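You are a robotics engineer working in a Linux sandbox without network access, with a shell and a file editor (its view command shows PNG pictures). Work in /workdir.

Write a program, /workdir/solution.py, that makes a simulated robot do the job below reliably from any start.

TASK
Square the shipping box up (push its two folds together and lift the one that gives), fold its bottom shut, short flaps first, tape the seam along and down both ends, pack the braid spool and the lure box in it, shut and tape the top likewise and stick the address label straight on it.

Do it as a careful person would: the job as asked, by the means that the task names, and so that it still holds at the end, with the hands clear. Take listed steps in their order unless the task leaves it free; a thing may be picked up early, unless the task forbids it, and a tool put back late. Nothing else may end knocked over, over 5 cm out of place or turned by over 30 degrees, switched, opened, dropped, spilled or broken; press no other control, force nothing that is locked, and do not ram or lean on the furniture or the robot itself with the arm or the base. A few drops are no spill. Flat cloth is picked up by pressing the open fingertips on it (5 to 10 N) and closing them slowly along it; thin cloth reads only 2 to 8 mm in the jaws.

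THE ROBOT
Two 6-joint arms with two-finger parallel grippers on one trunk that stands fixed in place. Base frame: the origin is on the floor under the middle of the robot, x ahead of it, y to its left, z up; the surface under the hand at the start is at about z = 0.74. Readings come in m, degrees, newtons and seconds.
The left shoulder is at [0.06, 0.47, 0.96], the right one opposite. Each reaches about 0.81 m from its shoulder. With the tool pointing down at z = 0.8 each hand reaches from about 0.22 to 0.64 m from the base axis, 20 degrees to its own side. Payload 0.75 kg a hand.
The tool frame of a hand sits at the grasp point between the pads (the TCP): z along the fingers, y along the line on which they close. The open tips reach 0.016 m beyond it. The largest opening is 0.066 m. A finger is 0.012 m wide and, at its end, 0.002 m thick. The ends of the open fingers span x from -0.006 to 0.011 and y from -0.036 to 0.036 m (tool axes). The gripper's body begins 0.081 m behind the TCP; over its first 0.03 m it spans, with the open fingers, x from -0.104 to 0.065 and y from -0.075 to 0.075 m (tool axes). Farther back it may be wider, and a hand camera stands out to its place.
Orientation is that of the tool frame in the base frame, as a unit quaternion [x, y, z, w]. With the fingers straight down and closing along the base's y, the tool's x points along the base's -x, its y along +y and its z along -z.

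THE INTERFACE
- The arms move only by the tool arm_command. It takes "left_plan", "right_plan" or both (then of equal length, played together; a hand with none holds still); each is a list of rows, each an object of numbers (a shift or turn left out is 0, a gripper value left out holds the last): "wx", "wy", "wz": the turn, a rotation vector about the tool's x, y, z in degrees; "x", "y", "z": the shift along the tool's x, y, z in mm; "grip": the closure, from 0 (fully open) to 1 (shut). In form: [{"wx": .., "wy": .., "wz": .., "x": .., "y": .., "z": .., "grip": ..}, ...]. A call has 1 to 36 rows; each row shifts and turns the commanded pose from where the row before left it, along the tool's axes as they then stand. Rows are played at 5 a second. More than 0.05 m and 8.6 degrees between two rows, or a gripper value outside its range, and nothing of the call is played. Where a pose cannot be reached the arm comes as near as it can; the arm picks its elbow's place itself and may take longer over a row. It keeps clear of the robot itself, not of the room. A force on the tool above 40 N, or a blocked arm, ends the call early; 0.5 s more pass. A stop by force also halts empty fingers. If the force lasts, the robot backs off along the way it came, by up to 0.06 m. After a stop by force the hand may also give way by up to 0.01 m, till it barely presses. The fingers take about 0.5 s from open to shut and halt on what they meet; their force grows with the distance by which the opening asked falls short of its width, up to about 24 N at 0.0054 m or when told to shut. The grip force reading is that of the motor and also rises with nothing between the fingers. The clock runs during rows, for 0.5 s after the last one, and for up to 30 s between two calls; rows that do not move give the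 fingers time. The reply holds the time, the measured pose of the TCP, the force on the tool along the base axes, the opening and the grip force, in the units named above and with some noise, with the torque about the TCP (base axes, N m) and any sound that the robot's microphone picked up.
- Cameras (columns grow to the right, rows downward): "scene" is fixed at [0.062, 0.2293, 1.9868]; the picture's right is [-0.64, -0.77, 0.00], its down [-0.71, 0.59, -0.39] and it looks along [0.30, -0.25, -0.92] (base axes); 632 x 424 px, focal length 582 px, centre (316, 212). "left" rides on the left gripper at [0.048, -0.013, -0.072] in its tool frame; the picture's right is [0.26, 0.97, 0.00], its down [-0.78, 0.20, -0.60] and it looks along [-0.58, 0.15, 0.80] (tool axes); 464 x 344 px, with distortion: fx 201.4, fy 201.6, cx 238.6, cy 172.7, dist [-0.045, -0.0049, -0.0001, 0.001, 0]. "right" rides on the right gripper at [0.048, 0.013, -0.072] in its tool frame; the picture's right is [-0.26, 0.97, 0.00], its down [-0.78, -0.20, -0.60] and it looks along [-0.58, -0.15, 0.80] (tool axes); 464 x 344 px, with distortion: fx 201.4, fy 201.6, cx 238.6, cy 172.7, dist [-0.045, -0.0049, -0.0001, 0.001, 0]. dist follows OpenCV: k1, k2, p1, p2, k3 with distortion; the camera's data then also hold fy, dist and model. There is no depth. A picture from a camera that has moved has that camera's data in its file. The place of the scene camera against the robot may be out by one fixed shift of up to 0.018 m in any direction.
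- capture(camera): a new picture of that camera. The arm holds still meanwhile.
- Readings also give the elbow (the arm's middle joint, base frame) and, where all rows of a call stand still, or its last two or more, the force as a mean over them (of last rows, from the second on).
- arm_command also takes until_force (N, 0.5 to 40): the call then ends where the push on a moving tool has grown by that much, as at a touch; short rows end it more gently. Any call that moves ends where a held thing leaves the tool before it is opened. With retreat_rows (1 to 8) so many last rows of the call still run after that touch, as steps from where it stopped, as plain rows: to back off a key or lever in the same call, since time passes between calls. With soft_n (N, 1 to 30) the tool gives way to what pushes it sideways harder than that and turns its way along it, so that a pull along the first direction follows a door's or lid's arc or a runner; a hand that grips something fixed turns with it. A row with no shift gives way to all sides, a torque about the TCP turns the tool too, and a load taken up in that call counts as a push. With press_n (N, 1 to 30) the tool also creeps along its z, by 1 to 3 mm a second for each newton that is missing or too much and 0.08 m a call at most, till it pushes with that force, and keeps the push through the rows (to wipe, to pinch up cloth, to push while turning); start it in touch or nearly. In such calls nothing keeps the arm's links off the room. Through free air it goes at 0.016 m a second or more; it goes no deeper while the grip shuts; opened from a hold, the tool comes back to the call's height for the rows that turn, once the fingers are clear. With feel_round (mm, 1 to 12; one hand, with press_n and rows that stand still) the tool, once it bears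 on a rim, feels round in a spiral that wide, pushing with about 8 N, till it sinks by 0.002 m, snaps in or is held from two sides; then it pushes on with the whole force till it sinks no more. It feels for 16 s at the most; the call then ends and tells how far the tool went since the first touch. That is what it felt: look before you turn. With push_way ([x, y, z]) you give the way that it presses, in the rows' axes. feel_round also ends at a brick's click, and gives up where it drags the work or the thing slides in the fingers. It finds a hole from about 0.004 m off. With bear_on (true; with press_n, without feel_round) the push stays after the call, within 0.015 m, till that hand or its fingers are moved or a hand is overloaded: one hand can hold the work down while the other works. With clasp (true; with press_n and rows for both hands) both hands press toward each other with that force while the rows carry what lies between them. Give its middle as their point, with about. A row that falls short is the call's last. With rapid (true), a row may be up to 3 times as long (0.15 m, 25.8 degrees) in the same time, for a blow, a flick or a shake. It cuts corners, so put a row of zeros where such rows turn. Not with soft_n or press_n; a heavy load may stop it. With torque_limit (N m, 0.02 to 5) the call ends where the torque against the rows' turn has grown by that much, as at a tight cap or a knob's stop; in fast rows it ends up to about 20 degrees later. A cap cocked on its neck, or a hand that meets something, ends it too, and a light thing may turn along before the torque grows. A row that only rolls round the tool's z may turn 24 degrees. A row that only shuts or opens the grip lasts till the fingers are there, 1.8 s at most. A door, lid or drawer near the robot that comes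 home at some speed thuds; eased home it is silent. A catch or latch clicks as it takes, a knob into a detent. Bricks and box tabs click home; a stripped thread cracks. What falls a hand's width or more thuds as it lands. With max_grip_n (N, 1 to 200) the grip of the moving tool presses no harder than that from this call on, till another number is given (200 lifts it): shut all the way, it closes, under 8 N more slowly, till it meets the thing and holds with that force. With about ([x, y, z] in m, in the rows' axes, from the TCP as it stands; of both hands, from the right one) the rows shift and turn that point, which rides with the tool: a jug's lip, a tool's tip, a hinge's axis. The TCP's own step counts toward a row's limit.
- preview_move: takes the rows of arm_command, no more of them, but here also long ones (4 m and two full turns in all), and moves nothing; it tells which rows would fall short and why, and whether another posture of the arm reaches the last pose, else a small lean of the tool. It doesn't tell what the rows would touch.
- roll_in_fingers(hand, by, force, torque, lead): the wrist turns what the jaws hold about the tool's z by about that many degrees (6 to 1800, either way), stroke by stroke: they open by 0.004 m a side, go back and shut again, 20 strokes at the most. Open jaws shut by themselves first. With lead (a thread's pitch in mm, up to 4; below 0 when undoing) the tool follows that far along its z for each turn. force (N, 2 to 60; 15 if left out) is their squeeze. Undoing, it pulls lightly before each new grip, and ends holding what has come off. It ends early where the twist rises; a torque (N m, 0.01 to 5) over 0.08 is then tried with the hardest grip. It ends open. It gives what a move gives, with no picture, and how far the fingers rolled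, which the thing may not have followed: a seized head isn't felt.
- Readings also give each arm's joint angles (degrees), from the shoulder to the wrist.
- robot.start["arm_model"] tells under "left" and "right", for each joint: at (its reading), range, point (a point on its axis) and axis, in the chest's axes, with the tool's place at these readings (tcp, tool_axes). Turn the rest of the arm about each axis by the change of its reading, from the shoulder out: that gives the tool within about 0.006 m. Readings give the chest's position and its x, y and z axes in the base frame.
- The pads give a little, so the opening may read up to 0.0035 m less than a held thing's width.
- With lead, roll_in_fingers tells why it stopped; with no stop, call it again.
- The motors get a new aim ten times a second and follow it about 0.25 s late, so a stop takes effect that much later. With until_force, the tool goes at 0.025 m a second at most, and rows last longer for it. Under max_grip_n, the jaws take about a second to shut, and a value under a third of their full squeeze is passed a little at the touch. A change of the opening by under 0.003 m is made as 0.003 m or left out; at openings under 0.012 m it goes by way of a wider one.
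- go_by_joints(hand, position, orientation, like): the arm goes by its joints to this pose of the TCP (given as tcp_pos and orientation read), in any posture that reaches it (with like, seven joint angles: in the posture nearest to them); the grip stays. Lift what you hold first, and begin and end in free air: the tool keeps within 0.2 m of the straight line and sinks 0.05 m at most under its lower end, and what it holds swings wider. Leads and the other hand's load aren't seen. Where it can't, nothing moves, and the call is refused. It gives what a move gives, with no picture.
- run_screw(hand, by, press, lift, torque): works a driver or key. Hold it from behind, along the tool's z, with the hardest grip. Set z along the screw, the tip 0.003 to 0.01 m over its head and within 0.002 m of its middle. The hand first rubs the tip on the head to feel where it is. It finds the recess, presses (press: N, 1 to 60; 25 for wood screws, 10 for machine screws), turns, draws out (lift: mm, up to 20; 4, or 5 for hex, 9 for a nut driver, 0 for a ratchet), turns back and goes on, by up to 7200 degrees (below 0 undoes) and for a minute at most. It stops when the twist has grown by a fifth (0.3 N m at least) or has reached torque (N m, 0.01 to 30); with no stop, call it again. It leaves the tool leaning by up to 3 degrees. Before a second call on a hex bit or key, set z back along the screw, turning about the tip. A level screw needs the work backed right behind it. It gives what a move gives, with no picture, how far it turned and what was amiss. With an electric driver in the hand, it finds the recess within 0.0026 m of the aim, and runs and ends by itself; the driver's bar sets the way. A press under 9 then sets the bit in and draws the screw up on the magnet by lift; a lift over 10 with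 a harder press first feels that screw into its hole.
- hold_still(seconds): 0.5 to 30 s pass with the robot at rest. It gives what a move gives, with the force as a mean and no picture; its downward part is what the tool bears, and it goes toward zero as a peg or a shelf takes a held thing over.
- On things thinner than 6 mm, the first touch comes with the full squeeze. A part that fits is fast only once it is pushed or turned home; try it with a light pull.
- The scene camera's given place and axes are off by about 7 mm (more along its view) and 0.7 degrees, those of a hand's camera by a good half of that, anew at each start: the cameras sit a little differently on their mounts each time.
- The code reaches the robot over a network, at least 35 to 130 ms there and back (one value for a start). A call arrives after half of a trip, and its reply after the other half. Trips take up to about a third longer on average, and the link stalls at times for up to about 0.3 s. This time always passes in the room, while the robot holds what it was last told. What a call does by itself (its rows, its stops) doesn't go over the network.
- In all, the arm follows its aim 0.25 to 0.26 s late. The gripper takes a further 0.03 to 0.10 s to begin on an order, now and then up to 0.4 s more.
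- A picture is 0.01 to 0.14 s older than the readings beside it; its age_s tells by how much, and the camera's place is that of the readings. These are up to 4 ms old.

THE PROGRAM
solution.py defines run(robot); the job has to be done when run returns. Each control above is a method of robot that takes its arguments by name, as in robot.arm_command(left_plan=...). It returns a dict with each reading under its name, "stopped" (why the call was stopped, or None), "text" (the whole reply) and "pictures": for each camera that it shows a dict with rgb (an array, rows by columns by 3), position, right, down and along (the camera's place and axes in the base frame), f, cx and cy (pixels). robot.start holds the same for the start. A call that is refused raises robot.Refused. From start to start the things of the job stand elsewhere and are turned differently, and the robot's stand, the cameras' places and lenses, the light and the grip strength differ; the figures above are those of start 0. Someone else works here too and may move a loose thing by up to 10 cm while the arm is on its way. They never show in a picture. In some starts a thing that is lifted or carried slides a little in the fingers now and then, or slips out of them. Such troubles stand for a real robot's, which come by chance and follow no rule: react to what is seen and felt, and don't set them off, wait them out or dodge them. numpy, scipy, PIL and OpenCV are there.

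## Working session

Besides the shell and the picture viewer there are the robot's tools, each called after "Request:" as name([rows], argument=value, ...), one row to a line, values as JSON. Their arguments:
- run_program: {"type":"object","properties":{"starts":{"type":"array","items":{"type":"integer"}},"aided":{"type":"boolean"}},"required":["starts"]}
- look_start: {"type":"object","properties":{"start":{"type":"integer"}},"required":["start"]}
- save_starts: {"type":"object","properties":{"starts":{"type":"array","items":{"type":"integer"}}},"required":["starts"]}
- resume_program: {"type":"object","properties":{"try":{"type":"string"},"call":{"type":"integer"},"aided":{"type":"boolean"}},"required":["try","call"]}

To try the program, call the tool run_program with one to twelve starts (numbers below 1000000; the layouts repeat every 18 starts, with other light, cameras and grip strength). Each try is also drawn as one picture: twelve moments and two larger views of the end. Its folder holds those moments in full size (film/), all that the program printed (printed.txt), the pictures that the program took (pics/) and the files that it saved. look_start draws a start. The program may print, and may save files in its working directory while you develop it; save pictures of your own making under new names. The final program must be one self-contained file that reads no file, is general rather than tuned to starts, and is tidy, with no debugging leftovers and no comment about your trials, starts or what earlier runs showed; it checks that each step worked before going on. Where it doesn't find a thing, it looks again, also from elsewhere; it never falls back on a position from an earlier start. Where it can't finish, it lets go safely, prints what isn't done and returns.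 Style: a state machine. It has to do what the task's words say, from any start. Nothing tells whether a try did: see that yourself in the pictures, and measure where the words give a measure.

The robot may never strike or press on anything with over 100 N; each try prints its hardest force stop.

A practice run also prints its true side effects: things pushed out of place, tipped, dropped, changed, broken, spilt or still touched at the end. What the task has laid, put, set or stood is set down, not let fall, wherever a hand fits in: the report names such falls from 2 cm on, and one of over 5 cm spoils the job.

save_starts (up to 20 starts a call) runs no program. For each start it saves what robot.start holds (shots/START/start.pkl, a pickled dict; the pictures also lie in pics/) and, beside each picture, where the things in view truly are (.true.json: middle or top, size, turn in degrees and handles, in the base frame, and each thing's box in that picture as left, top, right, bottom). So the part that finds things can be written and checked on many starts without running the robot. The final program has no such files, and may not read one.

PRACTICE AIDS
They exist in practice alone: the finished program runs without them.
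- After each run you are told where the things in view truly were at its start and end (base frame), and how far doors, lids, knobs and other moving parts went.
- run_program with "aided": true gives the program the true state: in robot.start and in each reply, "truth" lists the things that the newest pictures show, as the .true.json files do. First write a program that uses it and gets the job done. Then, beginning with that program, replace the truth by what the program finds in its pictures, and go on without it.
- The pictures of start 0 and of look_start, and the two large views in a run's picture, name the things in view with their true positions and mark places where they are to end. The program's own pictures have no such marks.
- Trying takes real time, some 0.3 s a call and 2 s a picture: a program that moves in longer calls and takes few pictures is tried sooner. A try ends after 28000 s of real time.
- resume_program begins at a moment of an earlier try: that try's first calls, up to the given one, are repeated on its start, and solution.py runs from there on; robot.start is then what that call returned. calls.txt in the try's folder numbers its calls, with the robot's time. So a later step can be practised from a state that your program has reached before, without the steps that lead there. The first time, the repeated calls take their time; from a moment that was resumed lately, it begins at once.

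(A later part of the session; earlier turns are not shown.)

```bash
cd /workdir && sed -n 1,520p src/d_job.py
```

```text
# ----------------------------------------------------------------------------------- the job

SURVEY = {'left': ((-61, -2, 123, -14, 19, 8), (-63, 18, 97, 18, 23, 107), (-82, 41, 57, 41, 61, 147), (-37, 37, 58, -25, 66, 123),
                   (-45, 39, 54, -35, 84, -4), (-31, 38, 67, -56, 75, -26), (-44, 1, 127, -110, 19, -94), (-82, 39, 60, 30, 63, -91)),
          'right': ((67, -28, 148, -53, 51, -31), (57, -9, 125, -35, 44, -105), (77, 38, 63, -51, 105, -92), (83, 35, 64, -30, 89, 142),
                    (17, 34, 69, 35, 91, 86), (-14, -26, 150, 66, 48, 133), (37, -43, 149, 18, 36, 53), (9, -26, 147, 55, 54, -2))}
FLAT_Z, BOTTOM_UP_Z, TOP_UP_Z = 0.747, 0.876, 0.793
WORK_YAW = -35
PACK_PLACE = V(0.36, -0.09, TOP_UP_Z)
LABEL_Z, LABEL_ASIDE = 0.815, 0.041
MOST_VISITS = 7
OWN_FLAP = {'left': FRONT, 'right': BACK}

STEPS = ('square the box up', 'fold the bottom shut', 'tape the bottom', 'pack the box',
         'fold the top shut', 'tape the top', 'stick the label on')

# Where the job goes on once the hands are free again after trouble in a state, if not in that state itself.
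AFTER_TROUBLE = {
    'hook_flap': 'place_blank', 'pinch_flap': 'place_blank', 'place_blank': 'find_box', 'lift_blank': 'find_box',
    'take_front_flap': 'find_box', 'open_box': 'find_box', 'check_square': 'find_box', 'turn_over': 'find_box',
    'place_box': 'find_box', 'place_item': 'place_box', 'fold_short_flaps': 'shut_end', 'fold_long_flaps': 'shut_end',
    'hold_flaps': 'check_tape', 'fetch_gun': 'return_gun', 'start_tape': 'return_gun', 'finish_tape': 'return_gun',
    'make_room': 'pick_label'}

# An item is gripped so far from its middle, and set down so far along the box with the hand tilted so far from the far wall.
Item = namedtuple('Item', 'name thing width symmetry offset along tilt')
ITEMS = (Item('lure box', LURE, 0.045, 180, 0.03, 0.046, 8), Item('braid spool', SPOOL, 0.056, 15, 0.003, -0.014, 0))


def spread(place=0.0, height=0.0, yaw=0.0, tilt=0.0, corner=0.0, flaps=0.0):
    return np.r_[place, place, height, yaw, tilt, tilt, corner, np.broadcast_to(flaps, 4), np.zeros(4)]


class Job:
    """The state machine: each state does one step, checks it, and returns the next state."""

    def __init__(self, robot):
        self.body = Body(robot)
        self.eyes = Eyes(self.body)
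        self.box, self.end = Box((0.42, -0.17, FLAT_Z), FLAT, 2), 0
        self.work, self.overbend = V(0.39, -0.115, 0), 148
        self.gun_home = self.held = self.flex = self.aside = self.level = None
        self.gun_astray, self.packed, self.slant = False, 0, 0.0
        self.bearing, self.way_back = (), []
        self.state, self.failed, self.done, self.visits = 'survey', None, 0, {}

    def run(self):
        while self.state:
            key = self.state, self.end + self.packed
            self.visits[key] = self.visits.get(key, 0) + 1
            self.state = self.step(self.state) if self.visits[key] <= MOST_VISITS else self.give_up()
        undone = STEPS[self.done:] + ('put the tape gun back',) * self.gun_astray
        print('Not done: ' + ', '.join(undone) if undone else 'The box is packed, taped and labelled.')

    def step(self, state):
        try:
            return getattr(self, state)()
        except (Trouble, self.body.robot.Refused) as trouble:
            print(f'Trouble in {state}: {trouble}')
            if state != 'recover':
                self.failed = state
            return 'recover'

    def tries(self):
        return self.visits[self.state, self.end + self.packed]

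    # ---- getting out of trouble

    def recover(self):
        """Sets down and lets go what the hands bear, and takes them up into free air."""
        body = self.body
        if self.way_back and self.pinches_card('right'):
            self.park('left')
            body.play(right=self.way_back)
        for _ in range(25):
            if not self.bearing or any(body.lag(hand)[2] > 0.007 or hand_points(body.want(hand))[:, 2].min() < TABLE + 0.015
                                       for hand in self.bearing):
                break
            body.shift(0.005, **dict.fromkeys(self.bearing, -0.01 * Z))
        body.relax(*HANDS)
        for hand in HANDS:
            if self.pinches_card(hand) and self.failed != 'lay_label':
                self.release_flaps(hand)
            elif hand in self.bearing:
                body.move(rows=8, grip={hand: 0}, max_grip_n=200, **{hand: backed(body.want(hand), 0.005)})
        self.bearing, self.way_back = (), []
        for hand in HANDS:
            pose = body.want(hand)
            body.move(0.015, **{hand: shifted(backed(pose, 0.03), np.clip(1.12 - pose[0][2], 0, 0.15) * Z)})
            body.reset(hand)
        return AFTER_TROUBLE.get(self.failed, self.failed)

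    def give_up(self):
        self.failed = None
        self.step('recover')
        if self.holds_gun():
            self.step('return_gun')
        self.step('leave')

    def leave(self):
        self.park(*HANDS)

    def find_box(self):
        """Seeks the box in each posture that it can have now, and goes on from the one that it has."""
        box = self.box
        if self.done < 3:
            guesses = {'place_blank': Box((0.42, -0.14, FLAT_Z), FLAT, 2),
                       'check_square': Box((0.40, -0.11, BOTTOM_UP_Z), rot(Z, -15) @ STANDING)}
        else:
            guesses = {'turn_over': Box((0.39, -0.09, BOTTOM_UP_Z), rot(Z, -15) @ STANDING, flaps=[90] * 4 + [0] * 4),
                       'place_box': Box(PACK_PLACE, STANDING, flaps=[0] * 4 + [90] * 4)}
        self.overlook(V(*box.middle[:2], BOTTOM_UP_Z) + rot(Z, 120 * self.tries()) @ (0.02 * X))
        pictures, found = self.eyes.take('scene', *HANDS), {}
        for state, guess in guesses.items():
            start, _ = guess.shape().search(pictures, guess.values(), 0.2, 50)
            x, share, _ = guess.shape().fit(pictures, start, spread(0.02, yaw=5, corner=8 * (guess.corner > 45)), (20, 12, 6, 3, 3))
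            found[state] = share, guess.changed(x)
        state = max(found, key=lambda state: found[state][0])
        if found[state][0] < 0.55:
            return 'find_box'
        self.box, self.end = found[state][1], int(state == 'place_box')
        self.park(*HANDS)
        return state

    # ---- looking

    def see_box(self, cameras, guess=None, search=True, scan=(), **spreads):
        """Fits the box to new pictures; where it isn't at its guessed place, seeks it round that.
        The flaps named in `scan` are tried at all angles."""
        guess, pictures = guess or self.box, self.eyes.take(*cameras)
        shape, spreads = guess.shape(), spread(**spreads)
        x, share, _ = shape.fit(pictures, guess.values(), spreads, (20, 12, 6, 3, 3))
        if share < 0.7 and search:
            start, _ = shape.search(pictures, guess.values(), 0.13, 40)
            x, share, _ = max((x, share, _), shape.fit(pictures, start, spreads), key=lambda fit: fit[1])
        for flap in scan:
            options = [x] + [np.where(np.arange(15) == 7 + flap, angle, x) for angle in range(-50, 91 if x[6] > 45 else 1, 10)]
            x = max(options, key=lambda option: shape.evidence(pictures, option) + 3 * (option is x))
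        if scan:
            x, share, _ = shape.fit(pictures, x, spreads, (8, 4, 3))
        if share < 0.5:
            raise Trouble('the box is not seen')
        self.box, self.pictures = guess.changed(x), pictures
        return self.box

    def box_has_moved(self, *cameras):
        before = self.box
        return not self.see_box(['scene', *cameras], place=0.01, yaw=3).near(before, 0.012, 5)

    def overlook(self, middle):
        target = middle + 0.04 * Z
        self.body.swing(target[2] + 0.13, left=look('left', target, facing(unit(V(-0.3, 1, 0)), 28), 0.36),
                        right=look('right', target, facing(unit(V(-0.1, -1, 0)), 10), 0.38))

    def inspect(self, scan=range(4)):
        """Looks at the standing box from three sides."""
        self.overlook(self.box.middle)
        return self.see_box(['scene', *HANDS], scan=scan, place=0.015, yaw=5, corner=4, flaps=[6 * (flap in scan) for flap in range(4)])

    def park(self, *hands):
        self.body.swing(**{hand: PARK[hand] for hand in hands})

    # ---- squaring up

    def survey(self):
        body, eyes = self.body, self.eyes
        for hand in HANDS:
            body.reset(hand, PARK[hand])
        body.grip(left=0, right=0)
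        pictures = eyes.take('scene')
        for hand in HANDS:
            for joints in SURVEY[hand]:
                body.swing(0.92, **{hand: fk(hand, joints)[:2]})
                pictures += eyes.take(hand)
            self.park(hand)
        pictures += eyes.take('scene')
        shape, values = self.box.shape(), self.box.values()
        found = [shape.search([picture], values, 0.18, 35) for picture in (pictures[0], pictures[-1])]
        if min(contrast for _, contrast in found) < 0.4:
            found = [shape.search(pictures, values, 0.18, 35)] * 2
        first, last = (self.box.changed(x) for x, _ in found)
        if not first.near(last, 0.02, 8):
            return 'survey'
        self.box, share = eyes.calibrate(pictures, last)
        for hand in HANDS:
            body.reset(hand, PARK[hand])
        return 'place_blank' if share > 0.75 else 'survey'

    def place_blank(self):
        """Slides the flat box to where the right hand gets under its back flap; the left hand keeps it there."""
        body, box = self.body, self.see_box(['scene'], place=0.02, yaw=4)
        goal = box.moved((0.46, np.clip(box.middle[1], -0.25, -0.08), FLAT_Z), FLAT)
        hands = ('left',) if box.near(goal, 0.008, 3) else HANDS
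        body.swing(0.85, dict.fromkeys(hands, 1), **{hand: blank_hold(hand, box, 0.12) for hand in hands})
        if self.box_has_moved(*hands):
            return 'place_blank'
        body.move(**{hand: blank_hold(hand, box, 0.02) for hand in hands})
        for hand in hands:
            body.press(hand, -5 * Z)
        body.move(0.004, **{hand: blank_hold(hand, box, 0.005) for hand in hands})
        if hands == HANDS:
            body.track(**{hand: [blank_hold(hand, on_way, 0.005) for on_way in box.way_to(goal, 0.006, 1.5)] for hand in HANDS})
            body.relax('right')
            body.shift(right=0.08 * Z)
            box = self.see_box(['scene', 'right'], goal, place=0.02, yaw=4)
        if box.near(goal, 0.012, 6):
            return 'hook_flap'
        body.relax('left')
        body.shift(left=0.08 * Z)
        return 'place_blank'

    def hook_flap(self):
        """Gets a fingertip under the edge of the back flap and bends it up, so that it stays ajar."""
        body = self.body
        body.press('left', V(-2, 0, -12))
        body.swing(0.8, {'right': 0}, left=body.want('left'), right=flap_hook(self.box, -0.1, 0.04))
        box = self.see_box(['right', 'scene'], place=0.004, yaw=1)
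        ajar = max(0, -box.flaps[BACK] - 4)
        low = -0.005 + 0.0003 * ajar + (0, 0.0015, -0.001)[(self.tries() - 1) % 3]
        body.move(0.008, right=flap_hook(box, -0.093, low))
        body.settle('right', within=0.001)
        body.move(0.003, right=flap_hook(box, -0.076, low + 0.001))
        body.play(right=[flap_hook(box, 0.009 + 0.00005 * angle - 0.085 * cosd(angle), low + 0.085 * sind(angle))
                         for angle in range(2, 63, 2)])
        body.move(0.012, right=flap_hook(box, -0.074, 0.088))
        body.move(right=backed(back_pinch(box, 45), 0.06))
        box.flaps[BACK] = -20
        box = self.see_box(['right', 'scene'], scan=[BACK], place=0.01, yaw=4, flaps=(0, 0, 6, 0))
        return 'pinch_flap' if box.flaps[BACK] < -11 else 'hook_flap'

    def pinch_flap(self):
        """Pinches the back flap and bends it well back, away from the front flap."""
        body, box = self.body, self.box
        splay = np.clip(-box.flaps[BACK], 30, 50)
        pinch = back_pinch(box, splay)[0], back_pinch(box, 45)[1]
        body.move(right=backed(pinch, 0.04))
        body.move(0.01, right=pinch)
        body.move(rows=5, grip={'right': 1}, right=back_pinch(box, 42))
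        body.grip(right=1)
        if not self.pinches_card('right'):
            body.grip(right=0)
            body.move(right=backed(pinch, 0.06))
            return 'hook_flap'
        body.play(right=[back_pinch(box, splay) for splay in (*range(46, 83, 4), 82, 82, 82, 82, *range(78, 47, -4))])
        return 'lift_blank'

    def pinches_card(self, hand):
        return 0.001 < self.body.opening(hand) < 0.0055

    def check_pinch(self, *hands):
        if not all(map(self.pinches_card, hands)):
            raise Trouble('a flap has slipped out of the fingers')

    def lift_blank(self):
        """Tips the flat box up on its far edge and lets it hang from the right hand."""
        body, box = self.body, self.box
        body.relax('left')
        body.shift(left=V(0, 0.03, 0.06))
        body.swing(0.95, {'left': 0.3}, left=look('left', V(0.39, -0.05, 0.93), facing(Y, 20), 0.33))
        far, path = box.on_front(0.136, 0), []
        for angle in range(5, 61, 5):
            tilted = box.moved(box.middle, box.axes @ rot(Y, angle))
            path.append(tilted.moved(box.middle + far + angle * V(-0.0012, 0, 0.0004) - tilted.on_front(0.136, 0)))
        held = box.moved((0.39, -0.05, 0.925), rot(Z, 10) @ rot(X, -25) @ STANDING)
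        path = [back_pinch(on_way, 48) for on_way in path + path[-1].way_to(held, 0.015, 4)]
        body.play(right=path)
        self.way_back = path[::-1]
        body.settle('right')
        self.box = held.moved(held.middle, rot(Z, 10) @ rot(X, -13) @ STANDING)
        self.box.middle += back_pinch(held, 48)[0] - back_pinch(self.box, 36)[0]
        self.box.flaps[BACK] = -36
        return 'take_front_flap'

    def take_front_flap(self):
        body = self.body
        body.wait(1)
        self.check_pinch('right')
        box = self.see_box(['scene', 'left'], search=False, place=0.01, height=0.01, yaw=4, tilt=6, corner=1,
                           flaps=(0, 0, 8, 0))
        viewpoint = body.want('left')
        body.swing(1.06, left=backed(front_pinch(box, 5), 0.055))
        body.move(0.01, left=front_pinch(box, 5))
        body.grip(left=1)
        if self.pinches_card('left'):
            return 'open_box'
        body.grip(left=0.3)
        body.move(left=backed(front_pinch(box, 5), 0.055))
        body.swing(1.06, left=viewpoint)
        return 'take_front_flap'

    def open_box(self):
        """Draws the two flaps apart, bends the corners past square so that they stay, and sets the box down."""
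        body, box = self.body, self.box
        self.bearing, self.way_back = HANDS, []
        upright = box.moved((0.40, -0.13, 0.905), rot(Z, 5) @ STANDING, 90)
        bent = upright.moved(upright.middle, corner=self.overbend)
        opening = box.way_to(upright, angle=2)
        splay = -box.flaps[BACK]
        parts = np.linspace(0, 1, len(opening))
        body.play(left=[front_pinch(on_way, 5 + 10 * k) for on_way, k in zip(opening, parts)],
                  right=[back_pinch(on_way, splay + (25 - splay) * k) for on_way, k in zip(opening, parts)])
        self.pinch_along(upright.way_to(bent, angle=2))
        body.wait(8)
        goal = upright.moved(self.work + 0.897 * Z, rot(Z, WORK_YAW) @ STANDING)
        down = goal.moved(self.work + BOTTOM_UP_Z * Z)
        self.pinch_along(bent.way_to(upright, angle=4) + upright.way_to(goal) + goal.way_to(down, 0.004))
        self.release_flaps(*HANDS)
        down.flaps[[FRONT, BACK]] = -2, -30
        self.box, self.bearing = down, ()
        return 'check_square'

    def pinch_along(self, boxes):
        self.check_pinch(*HANDS)
        self.body.play(left=[front_pinch(box, 15) for box in boxes], right=[back_pinch(box, 25) for box in boxes])

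    def take_flaps(self, *hands):
        """Pinches the long flaps of the standing box, and tells whether the hands have them."""
        body = self.body
        pinches = {hand: flap_pinch(hand, self.box, -self.box.flaps[OWN_FLAP[hand]]) for hand in hands}
        body.swing(self.box.middle[2] + 0.16, dict.fromkeys(hands, 0.2), **{hand: backed(pinches[hand], 0.055) for hand in hands})
        body.move(0.012, **pinches)
        body.grip(**dict.fromkeys(hands, 1))
        if all(map(self.pinches_card, hands)):
            return True
        self.release_flaps(*hands)
        return False

    def release_flaps(self, *hands):
        self.body.grip(**dict.fromkeys(hands, 0.4))
        self.body.move(0.02, **{hand: backed(self.body.want(hand), 0.055) for hand in hands})

    def move_box(self, goal, *hands):
        """Takes the open box by its long flaps to another place on the table."""
        box = self.box
        if self.take_flaps(*hands):
            up = [one.moved(one.middle + 0.004 * Z) for one in (box, goal)]
            way = box.way_to(up[0]) + up[0].way_to(up[1], 0.008) + up[1].way_to(goal)
            self.body.play(**{hand: [flap_pinch(hand, on_way, -box.flaps[OWN_FLAP[hand]]) for on_way in way] for hand in hands})
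            self.release_flaps(*hands)
            self.box = goal

    def check_square(self):
        box = self.inspect([FRONT, BACK])
        if abs(box.corner - 90) < 8:
            self.done = 1
            return 'fold_short_flaps'
        self.overbend = 150 + 4 * self.tries() if box.corner < 90 else 50 - 4 * self.tries()
        return 'open_box' if self.take_flaps(*HANDS) else 'check_square'

    # ---- shutting an end

    def shut_end(self):
        return 'fold_short_flaps' if self.inspect().flaps[FRONT] < 25 else 'fold_long_flaps'

    def fold_short_flaps(self):
        """Folds both short flaps in, past level, and holds them there till they have taken the bend."""
        body, box = self.body, self.box
        goal = box.moved(self.work + box.middle[2] * Z, rot(Z, WORK_YAW) @ STANDING)
        if not box.near(goal, 0.016, 7):
            self.move_box(goal, *HANDS)
            self.inspect()
            return 'fold_short_flaps'
        paths = {'left': short_sweep(box.rim(), -1), 'right': short_sweep(box.rim(), 1)}
        body.swing(box.middle[2] + 0.16, dict.fromkeys(HANDS, 1), **{hand: shifted(path[0], 0.06 * Z) for hand, path in paths.items()})
        if self.box_has_moved():
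            return 'shut_end'
        body.move(0.015, **{hand: path[0] for hand, path in paths.items()})
        body.play(**paths)
        body.wait(15)
        body.play(**{hand: path[::-2][:12] + [shifted(path[10], 0.06 * Z)] for hand, path in paths.items()})
        self.box.flaps[[FAR, NEAR]] = 85
        box = self.inspect()
        return 'fold_long_flaps' if min(box.flaps[[FAR, NEAR]]) > 55 else 'fold_short_flaps'

    def fold_long_flaps(self):
        """Folds the front flap while the right hand holds the box, then the back flap; the left hand keeps both down."""
        body, box = self.body, self.box
        rim, splay = box.rim(), -box.flaps[BACK]
        front = rim[1][:, 1]
        if splay < 12:
            body.swing(rim[0][2] + 0.11, {'right': 0.5}, right=back_brace(rim, 0.12))
            body.move(0.012, right=back_brace(rim, -0.007))
        elif self.take_flaps('right'):
            body.move(0.004, right=flap_pinch('right', box, min(splay, 20)))
        else:
            self.inspect()
            return 'fold_long_flaps'
        start = shifted(long_push(rim, 1, min(box.flaps[FRONT], 0) - 10), 0.015 * front)
        body.swing(rim[0][2] + 0.11, {'left': 1}, left=shifted(start, 0.05 * Z))
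        body.move(0.015, left=start)
        body.move(0.01, left=long_push(rim, 1, 0))
        body.track(2, left=[long_push(rim, 1, fold) for fold in np.r_[np.linspace(5, 92, 18), 92, 92]])
        body.relax('left')
        body.move(rows=8, left=long_push(rim, 1, 90, -0.016))
        if splay < 12:
            body.move(0.015, right=back_brace(rim, 0.11))
        else:
            body.play(right=[flap_pinch('right', box, angle) for angle in (*range(16, -18, -4), *[-17] * 10, -12, -8, -4, 0)])
            self.release_flaps('right')
        start = shifted(long_push(rim, -1, -10), -0.02 * front)
        body.move(right=shifted(start, 0.07 * Z), grip={'right': 1})
        body.move(0.02, right=start)
        body.track(right=[long_push(rim, -1, fold) for fold in np.linspace(-4, 93, 18)])
        body.relax('right')
        body.move(rows=5, right=long_push(rim, -1, 90, -0.004))
        body.shift(0.012, left=0.025 * front + 0.07 * Z)
        self.straddle_flaps(0.02)
        body.shift(right=0.05 * (Z - front))
        body.swing(rim[0][2] + 0.06, {'right': 0}, right=PARK['right'])
        box.flaps[:4] = 90
        return 'check_flaps'

    def hold_flaps(self):
        self.park('right')
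        self.straddle_flaps(0)
        self.box.flaps[:4] = 90
        return 'check_flaps'

    def check_flaps(self):
        """Both long flaps are down if the left fingertips lie at the rim's height on either side of the seam."""
        m, S = self.see_box(['scene'], place=0.01, yaw=4).rim()
        p, R = self.body.pose('left')
        _, across, up = S.T @ (p + R @ TIP - m)
        if abs(across) < 0.024 and abs(up) < 0.016:
            self.done = 2 + 3 * self.end
            return 'fetch_gun'
        self.body.relax('left')
        self.body.shift(0.015, left=0.08 * Z)
        return 'hold_flaps'

    def straddle_flaps(self, across):
        """The open left hand comes down on both long flaps."""
        body, rim = self.body, self.box.rim()
        body.swing(rim[0][2] + 0.06, {'left': 0}, left=straddle(rim, across, 0.07))
        body.track(left=[straddle(rim, 0.9 * across * k, 0.05 * k) for k in np.linspace(1, 0, 11)])
        body.move(rows=3, left=straddle(rim, 0, -0.01))

    # ---- taping

    def fetch_gun(self):
        """Takes the gun by its handle and raises that in a light grip, till the gun rests against the palm."""
        body = self.body
        body.relax('right')
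        viewpoint = V(0.46, -0.47, 1.0) + (V(0, 0, 0), V(0, -0.1, 0.03), V(0.03, 0.1, 0.03))[(self.tries() - 1) % 3]
        body.swing(0.95, {'right': 0}, right=(viewpoint, rot(Z, -165) @ DOWN))
        gun, share = GUN.find(self.eyes.take('right', 'scene'), V(0.43, -0.49, 0.769), 0.22, 50 if self.tries() < 3 else 180)
        if share < 0.5:
            return 'fetch_gun'
        body.swing(0.84, right=backed(gun_grip(grippable(gun), 0), 0.09))
        near, share = GUN.refit(self.eyes.take('right'), gun)
        if share < 0.5 or steps_between(gun, near, 0.015, 8) > 1:
            return 'fetch_gun'
        gun = grippable(near)
        self.gun_home, self.held = self.gun_home or gun, (V(0.009, 0, -0.003), gun_tool(np.eye(3), 42).T)
        body.move(right=backed(gun_grip(gun, 0), 0.05))
        body.settle('right')
        body.move(0.015, right=gun_grip(gun, 0))
        body.grip(10, right=1)
        if not self.holds_gun():
            body.grip(200, right=0)
            body.shift(right=0.1 * Z)
            return 'fetch_gun'
        body.press('right', 2 * Z)
        body.play(right=[gun_grip(gun, raised) for raised in range(3, 55, 3)])
        body.grip(200, right=1)
        body.press('right', 4 * Z)
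        body.move(right=(V(0.40, -0.48, 1.07), body.want('right')[1]))
        if not self.holds_gun():
            return 'fetch_gun'
        return 'return_gun' if self.gun_astray else 'start_tape'

    def holds_gun(self):
        return 0.017 < self.body.opening('right') < 0.029

    def gun_pose(self, along, up, tilt, flex=0.0):
        """The right hand's pose that puts the roller at a place over the seam's line, if the gun gives by `flex` degrees."""
        m, S = self.box.rim()
        R = gun_axes(S, tilt - flex) @ self.held[1].T
        return m + S @ V(along, self.aside, up) - gun_axes(S, tilt) @ ROLLER - R @ self.held[0], R

    def roll(self, along, up, tilt, push=(0, 0), flex=0.0, step=0.008):
        """Takes the roller to a place, pushing with so many newtons along the seam and upward; steers it on the seam."""
        m, S = self.box.rim()
        p, R = self.gun_pose(along, up, tilt, flex)
        grip, G = R @ self.held[0], R @ self.held[1]
        self.body.exert('right', (S @ V(push[0], 0, push[1]), grip + G @ ROLLER), (4 * Z, grip + G @ V(0.07, 0.01, 0)))
        self.body.move(step, 3, right=(p, R))
        p, R = self.body.pose('right')
        off = (p + R @ (self.held[0] + self.held[1] @ ROLLER) - m) @ S[:, 1]
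        self.aside = np.clip(self.aside - 0.6 * off, -0.015, 0.015)

    def see_roller(self, *cameras):
        """Where the roller is from the middle of the seam. Also renews how the gun sits in the hand;
        by the hand's own camera alone only where it has clearly slid."""
        pictures = self.eyes.take('right', *cameras)
        for picture in pictures[1:]:
            picture.screens = joined(picture.screens, self.box.panels())
        p, R = pictures[0].tool
        spreads = (0.004, 0.001, 0.003, 5, 1, 6) if cameras else (0.002, 0.001, 0.0005, 5, 0.3, 2)
        (origin, G), _ = GUN.fit(pictures, (p + R @ self.held[0], R @ self.held[1]), spreads, (30, 16, 8, 4, 3))
        if not self.holds_gun():
            raise Trouble('the gun is not in the hand')
        held = R.T @ (origin - p), frame_y(R.T @ G[:, 2] * V(1, 0, 1), -Y)
        if cameras or steps_between(self.held, held, 0.006, 4.5) > 1:
            self.held = held
        self.flex = turn_of((R @ held[1]).T @ G)[2]
        m, S = self.box.rim()
        return S.T @ (origin + G @ ROLLER - m)

    def start_tape(self):
        """Sticks the tape on the far end, and rolls it up that and over the edge."""
        self.aside = 0.0
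        self.body.swing(0.9, right=self.gun_pose(0.16, 0.035, 0))
        self.see_roller('left')
        self.roll(0.165, -0.015, -10, step=0.015)
        self.see_roller('left')
        self.roll(0.155, -0.05, -15, step=0.015)
        self.brace(3)
```

```bash
cd /workdir && sed -n 520,850p src/d_job.py
```

```text
        self.brace(3)
        for up, tilt in ((-0.048, -14), (-0.042, -12), (-0.022, -7), (0, 0)):
            self.roll(0.136, up, tilt, (-3.3, 0), 6.5)
        height = self.see_roller('left')[2]
        while height < 0.008 and up < 0.05:
            up += np.clip(0.012 - height, 0.005, 0.015)
            self.roll(0.133, up, 2, (-1.5, 0), 3)
            height = self.see_roller('left')[2]
        self.brace(0)
        self.roll(0.115, up + 0.003, 0)
        self.level = 0.014
        self.roll(0.11, self.level, 0, (0, -5))
        self.roll_on(0.075, 0)
        self.see_roller('left')
        return 'finish_tape'

    def brace(self, force):
        """The left hand pushes along the seam, against the gun."""
        self.body.press('left', force * self.box.rim()[1][:, 0] - abs(force) * Z)
        self.body.move(rows=4, left=self.body.want('left'))

    def roll_on(self, along, tilt):
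        self.level += np.clip(self.body.lag('right')[2], -0.004, 0.004)
        self.roll(along, self.level, tilt, (0, -5))

    def finish_tape(self):
        """The left hand moves aside; the gun goes on along the seam and down the near end, and cuts the tape."""
        body = self.body
        rim = self.box.rim()
        body.relax('left')
        body.shift(0.012, left=rim[1] @ V(-0.01, 0, 0.05))
        body.move(left=side_hold(rim, 0.03))
        body.move(0.01, left=side_hold(rim, -0.008))
        self.see_box(['scene'], place=0.008, yaw=3)
        for along, tilt in ((0.04, 10), (0, 18), (-0.04, 24), (-0.08, 30), (-0.112, 42)):
            self.roll_on(along, tilt)
            if along in (0, -0.08):
                self.see_roller()
        self.roll(-0.124, self.level - 0.004, 52, (0, -3))
        self.roll(-0.135, -0.002, 60, (0, -2))
        self.roll(-0.136, -0.016, 64, (1.5, -1))
        self.brace(-2)
        along, flex = -0.133, 0.0
        for up in (-0.014, -0.016, -0.03, -0.044, -0.056):
            self.roll(along, up, 66, (3.5, 0), flex)
            along += np.clip(body.lag('right') @ rim[1][:, 0], -0.004, 0.004)
            self.see_roller()
            flex = np.clip(self.flex, -8, 0)
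        for along, up, tilt in ((-0.17, -0.045, 58), (-0.19, -0.005, 35), (-0.22, 0.065, 15)):
            self.roll(along, up, tilt)
        return 'return_gun'

    def return_gun(self):
        """Sets the gun's nose down where it lay, and lowers the handle in a light grip."""
        body, home = self.body, self.gun_home
        body.relax('left')
        body.shift(0.015, left=0.05 * Z)
        body.swing(self.box.middle[2] + 0.1, left=PARK['left'])
        if not self.holds_gun():
            return 'check_gun' if home else 'check_tape'
        body.press('right', 4 * Z)
        self.aside = -0.2
        if body.want('right')[0][0] < 0.3:
            body.move(right=self.gun_pose(-0.1, 0.06, 0))
        if body.want('right')[0][1] > -0.35:
            body.move(right=self.gun_pose(0.1, max(0.04, 0.95 - self.box.rim()[0][2]), 0))
        body.swing(0.9, right=(V(0.40, -0.48, 1.07), gun_tool(home[1], 90)))
        self.see_roller()
        tip = self.held[1].T @ (TIP - self.held[0])
        raised = math.degrees(math.asin(self.held[1][2, 0]))
        body.move(right=backed(gun_grip(home, raised, tip), 0.02))
        body.press('right', 2 * Z)
        body.move(0.006, right=gun_grip(home, raised, tip))
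        body.grip(10, right=1)
        body.play(right=[gun_grip(home, angle, tip) for angle in np.linspace(raised, 0, 17)])
        body.relax('right')
        body.grip(200, right=0)
        body.shift(right=0.1 * Z)
        return 'check_gun'

    def check_gun(self):
        self.body.relax('right')
        self.body.swing(self.box.middle[2] + 0.12, {'right': 0}, right=backed(gun_grip(self.gun_home, 0), 0.1))
        gun, share = GUN.refit(self.eyes.take('right'), self.gun_home)
        self.gun_astray = bool(share < 0.5 or steps_between(self.gun_home, gun, 0.025, 14) > 1)
        return 'fetch_gun' if self.gun_astray and self.tries() < 4 else 'check_tape'

    def check_tape(self):
        rim = self.box.rim()
        self.body.swing(rim[0][2] + 0.1, dict.fromkeys(HANDS, 0), **{hand: end_look(hand, rim) for hand in HANDS})
        box = self.see_box(['scene', *HANDS], scan=[FRONT, BACK], place=0.015, yaw=5, flaps=(4, 0, 4, 0))
        places = [(along, 0) for along in np.linspace(-0.1, 0.1, 6)]
        places += itertools.product((-0.122, 0.122), (0.014, 0.03, 0.047)[:3 if self.tries() == 1 else 2])
        if all([tape_shown(self.pictures, box.rim(), *place) for place in places]):
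            box.flaps[:4], self.done = 90, 3 + 3 * self.end
            return 'pick_label' if self.end else 'turn_over'
        return 'hold_flaps'

    # ---- packing

    def turn_over(self):
        """Clasps the box between the two hands, lifts it, turns it over and sets it down on its bottom."""
        body, box = self.body, self.box
        low, high, end = box.middle - 0.019 * Z, V(0.38, -0.04, 0.99), PACK_PLACE + 0.019 * Z
        keys = np.array([(*low, box.yaw(), 0, 36, 6), (*low + 0.02 * Z, box.yaw(), 0, 34, 0), (*low + 0.09 * Z, box.yaw() + 10, 0, 15, 0),
                         (*high, 0, 0, 0, 0), (*high, 0, -90, 0, 0), (*high, 0, -180, 0, 0),
                         (*end + V(0, -0.025, 0.085), 0, -180, 0, 0), (*end + V(0, -0.025, 0.025), 0, -180, -30, 0),
                         (*end + 0.012 * Z, 0, -180, -36, -3), (*end - 0.004 * Z, 0, -180, -38, -8)])

        def hands(key, gap=0.0, up=0.0):
            return {hand: shifted(clasp(hand, key, gap), up * Z) for hand in HANDS}
        body.swing(1.0, dict.fromkeys(HANDS, 0), **hands(keys[0], 0.03, 0.09))
        if self.box_has_moved():
            return 'turn_over'
        body.move(**hands(keys[0], 0.025))
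        body.move(0.006, **hands(keys[0]))
        for first, last in zip([keys[0], *keys], keys):
            for hand, side in zip(HANDS, (-1, 1)):
                body.press(hand, 6 * side * rot(Z, last[3]) @ Y)
            path = [hands(key) for key in np.linspace(first, last, 11)[1:]]
            body.play(**{hand: [poses[hand] for poses in path] for hand in HANDS})
            self.bearing = HANDS
            if (body.lag('right') - body.lag('left')) @ rot(Z, last[3]) @ Y > 0.035:
                self.bearing = ()
                raise Trouble('the box is not between the hands')
        self.bearing = ()
        body.relax(*HANDS)
        body.move(rows=8, **hands(keys[-1]))
        body.move(0.008, **hands(keys[-1], 0.015, 0.005))
        body.move(**hands(keys[-1], 0.04, 0.15))
        self.box, self.end = Box(PACK_PLACE, STANDING, 180 - box.corner, [0] * 4 + [90] * 4), 1
        return 'place_box'

    def place_box(self):
        box = self.inspect()
        goal = box.moved(PACK_PLACE, STANDING)
        if box.near(goal, 0.014, 8):
            self.park('right')
            return 'pick_item'
        self.move_box(goal, *HANDS)
        return 'place_box'

    def look_left(self):
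        """Pictures of the table's left part, from another place at each try."""
        target = (V(0.42, 0.16, 0.76), V(0.36, 0.26, 0.76), V(0.40, 0.06, 0.76))[(self.tries() - 1) % 3]
        self.body.swing(0.97, {'left': 0}, left=look('left', target, facing(unit(V(-0.5, 1, 0)), 8), 0.36, 18))
        pictures = self.eyes.take('left', 'scene')
        for picture in pictures:
            picture.screens = joined(picture.screens, self.box.panels())
        return pictures

    def pick_item(self):
        body, item = self.body, ITEMS[self.packed]
        body.relax('left')
        pictures = self.look_left()
        (p, R), share = item.thing.find(pictures, V(0.38, 0.16, TABLE), 0.25, 90 * (item.thing is LURE))
        if share < 0.5:
            return 'look_inside' if self.tries() > 2 else 'pick_item'
        solids = [tuple(column[::3] for column in self.box.panels())]
        label, share = LABEL.find(pictures, V(0.57, 0.15, LABEL_Z), 0.2, 40)
        if share > 0.4:
            solids.append(blocks([slab(-0.057, 0, -0.038, 0.038, -0.03, 0), slab(-0.034, 0.085, -0.06, 0.06, -0.075, 0)], *label))
        if item.thing is LURE:
            spool, share = SPOOL.find(pictures, V(0.38, 0.16, TABLE), 0.25, 0)
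            if share > 0.4:
                solids.append(blocks([slab(-0.028, 0.028, -0.028, 0.028, 0, 0.04)], *spool))

        def grip(turned):
            toward = rot(Z, turned) @ R[:, 0]
            return wrist_toward(p - item.offset * toward + 0.015 * Z, toward, 25)
        turned = roomiest(range(0, 360, item.symmetry), grip, joined(*solids))
        body.swing(0.95, left=shifted(grip(turned), 0.2 * Z))
        body.move(left=shifted(grip(turned), 0.075 * Z))
        body.settle('left')
        near, share = item.thing.refit(self.eyes.take('left'), (p, R))
        if share < 0.5 or steps_between((p, R), near, 0.015, 10) > 1:
            body.shift(left=0.125 * Z)
            return 'pick_item'
        p, R = near
        body.move(left=shifted(grip(turned), 0.045 * Z))
        body.settle('left')
        body.move(0.01, left=grip(turned))
        body.grip(12, left=1)
        if not self.holds(item):
            body.grip(left=0)
        body.press('left', Z)
        body.shift(0.02, left=0.22 * Z)
        return 'place_item' if self.holds(item) else 'pick_item'

    def holds(self, item):
        return -0.014 < self.body.opening('left') - item.width < 0.004

    def place_item(self):
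        body, item = self.body, ITEMS[self.packed]

        def over(z, leaning=25, across=-0.03):
            S = self.box.rim()[1]
            return at(self.box.middle + S @ V(item.along, across, z - TOP_UP_Z), lean(-S[:, 0], item.tilt, facing(S[:, 1], leaning)))
        self.bearing = ('left',)
        body.swing(0.96, left=over(0.975, 32, 0.06))
        self.see_box(['scene', 'left'], place=0.01, yaw=3)
        body.move(left=over(0.97, 35))
        body.move(0.015, left=over(0.9, 28))
        body.track(2, left=[over(z) for z in np.linspace(0.88, 0.764, 10)])
        body.relax('left')
        held, down = self.holds(item), body.lag('left')[2] < 0.014
        if down:
            body.grip(200, left=1 - min(item.width + 0.011, 0.066) / 0.066)
        body.move(0.015, left=over(0.88))
        body.move(left=over(0.97, 30, 0))
        self.bearing = ()
        if not held:
            return 'look_inside'
        return self.next_item() if down else 'place_item'

    def next_item(self):
        self.packed += 1
        if self.packed < len(ITEMS):
            return 'pick_item'
        self.done = 4
        return 'shut_end'

    def look_inside(self):
        """Looks whether an item that has left the hand lies in the box."""
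        thing, floor = ITEMS[self.packed].thing, V(*self.box.middle[:2], TABLE + 0.007)
        self.body.swing(0.97, dict.fromkeys(HANDS, 0), left=PARK['left'], right=look('right', floor, facing(-Y, 0), 0.32, 30))
        pictures = self.eyes.take('right', 'scene')
        self.park('right')
        for picture in pictures:
            picture.screens = joined(picture.screens, self.box.panels())
        (p, _), share = thing.find(pictures, floor, 0.09, 90 * (thing is LURE))
        inside = (np.abs((p - floor) @ self.box.rim()[1]) < V(0.11, 0.075, 1)).all()
        return self.next_item() if share > 0.5 and inside else 'pick_item'

    # ---- labelling

    def pick_label(self):
        """Pinches the end of the label that stands out of the feeder, and draws the label off."""
        body = self.body
        self.park('right')
        label, share = LABEL.find(self.look_left(), V(0.57, 0.15, LABEL_Z), 0.2, 40)
        if share < 0.5:
            return 'pick_label'

        def pinch(x, z):
            return label_pinch(label[0] + label[1] @ V(x - 0.057, 0, z), label[1][:, 0], 16, self.slant)
        self.slant = max(-10, heading(label[0] - SHOULDER['left']) + 18 - heading(label[1][:, 0]))
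        if min(clearance(pinch(x, 0), self.box.panels()) for x in (-0.035, -0.01, 0.014)) < 0.02 and self.tries() < 3:
            return 'make_room'
        body.swing(0.9, {'left': 0.4}, left=pinch(-0.05, 0.07))
        near, share = LABEL.refit(self.eyes.take('left', 'scene'), label)
        if share < 0.4 or steps_between(label, near, 0.012, 8) > 1:
            return 'pick_label'
        label = near
        body.move(left=pinch(-0.03, 0.008))
        body.settle('left')
        body.move(0.008, left=pinch(0.014, -0.001))
        body.grip(200, left=1)
        for x, z in ((-0.006, 0.007), (-0.026, 0.017), (-0.036, 0.06), (-0.036, 0.14)):
            body.move(0.01, left=pinch(x, z))
        return 'lay_label'

    def make_room(self):
        """Pushes the shut box away from the feeder."""
        body, rim = self.body, self.box.rim()
        body.swing(0.88, left=nudge(rim, 0.11, 0.04))
        body.move(0.015, left=nudge(rim, 0.105, -0.025))
        body.move(0.005, left=nudge(rim, 0.045, -0.025))
        body.move(0.015, left=nudge(rim, 0.08, 0.05))
        self.park('left')
        self.see_box(['scene'], self.box.moved(self.box.middle - 0.04 * rim[1][:, 1]), place=0.02, yaw=8)
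        return 'pick_label'

    def lay_label(self):
        """Lines the hanging label up with the seam and lays it beside that; the right hand pins it as the left lets go."""
        body = self.body
        m, S = rim = self.box.rim()
        aside, turned = LABEL_ASIDE, 0.0

        def over(along, up):
            return label_pinch(m + S @ V(along, aside, up), rot(Z, turned) @ S[:, 0], 20, self.slant)
        body.swing(m[2] + 0.1, {'right': 0}, left=over(-0.04, 0.11), right=label_look(rim))
        m, S = rim = self.see_box(['scene', 'right'], place=0.01, yaw=3).rim()
        for _ in range(2):
            body.move(0.01, left=over(-0.025, 0.072))
            body.settle('left')
            hanging = rot(Z, turned) @ S @ rot(Y, 35)
            guess = m + S @ V(-0.025, aside, 0.072) + 0.043 * hanging[:, 0], hanging
            (p, R), share = LABEL.fit(self.eyes.take('right', 'scene'), guess, (0.006, 0.006, 0.003, 6, 4, 6), (16, 8, 4, 3))
            if share < 0.3:
                return 'pick_label'
            askew = heading(S.T @ R[:, 0])
            turned -= askew
            aside -= (p - m) @ S[:, 1] - 0.035 * sind(askew) - LABEL_ASIDE
        for along, up in ((-0.025, 0.07), (-0.028, 0.05), (-0.035, 0.03), (-0.04, 0.015), (-0.042, 0.008)):
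            body.move(0.006, left=over(along, up))
        body.swing(m[2] + 0.06, {'right': 1}, right=dab(m + S @ V(0.03, LABEL_ASIDE, 0.05), S))
        body.move(0.008, right=dab(m + S @ V(0.03, LABEL_ASIDE, -0.005), S))
        body.grip(left=0.8)
        body.move(0.005, left=over(-0.08, 0.012))
        body.move(left=over(-0.11, 0.07))
        return 'press_label'

    def see_label(self):
        """Where the label lies on the box, and whether it is straight and wholly on the top."""
        body, rim = self.body, self.box.rim()
        body.shift(0.015, right=0.04 * Z)
        body.swing(rim[0][2] + 0.06, dict.fromkeys(HANDS, 0), left=PARK['left'], right=label_look(rim))
        m, S = self.see_box(['scene', 'right'], place=0.01, yaw=3).rim()
        (p, R), share = LABEL.refit(self.pictures, (m + S @ V(0, LABEL_ASIDE, 0.002), S))
        return p, share > 0.5 and abs(heading(S.T @ R[:, 0])) < 5 and abs((p - m) @ S[:, 1]) < 0.05

    def press_label(self):
        body = self.body
        middle, _ = self.see_label()
        S = self.box.rim()[1]
        body.swing(middle[2] + 0.06, {'right': 1}, right=dab(middle + 0.03 * Z, S))
        for along, across in itertools.product((0, 0.042, -0.042), (0, 0.024, -0.024)):
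            above, below = (dab(middle + S @ V(along, across, up), S) for up in (0.012, -0.009))
            body.play(right=[above] * 2 + line(above, below, 3) + [below] * 3 + line(below, above, 2) + [above])
        if self.see_label()[1]:
            self.done = len(STEPS)
        return 'leave'


def run(robot):
    Job(robot).run()
```

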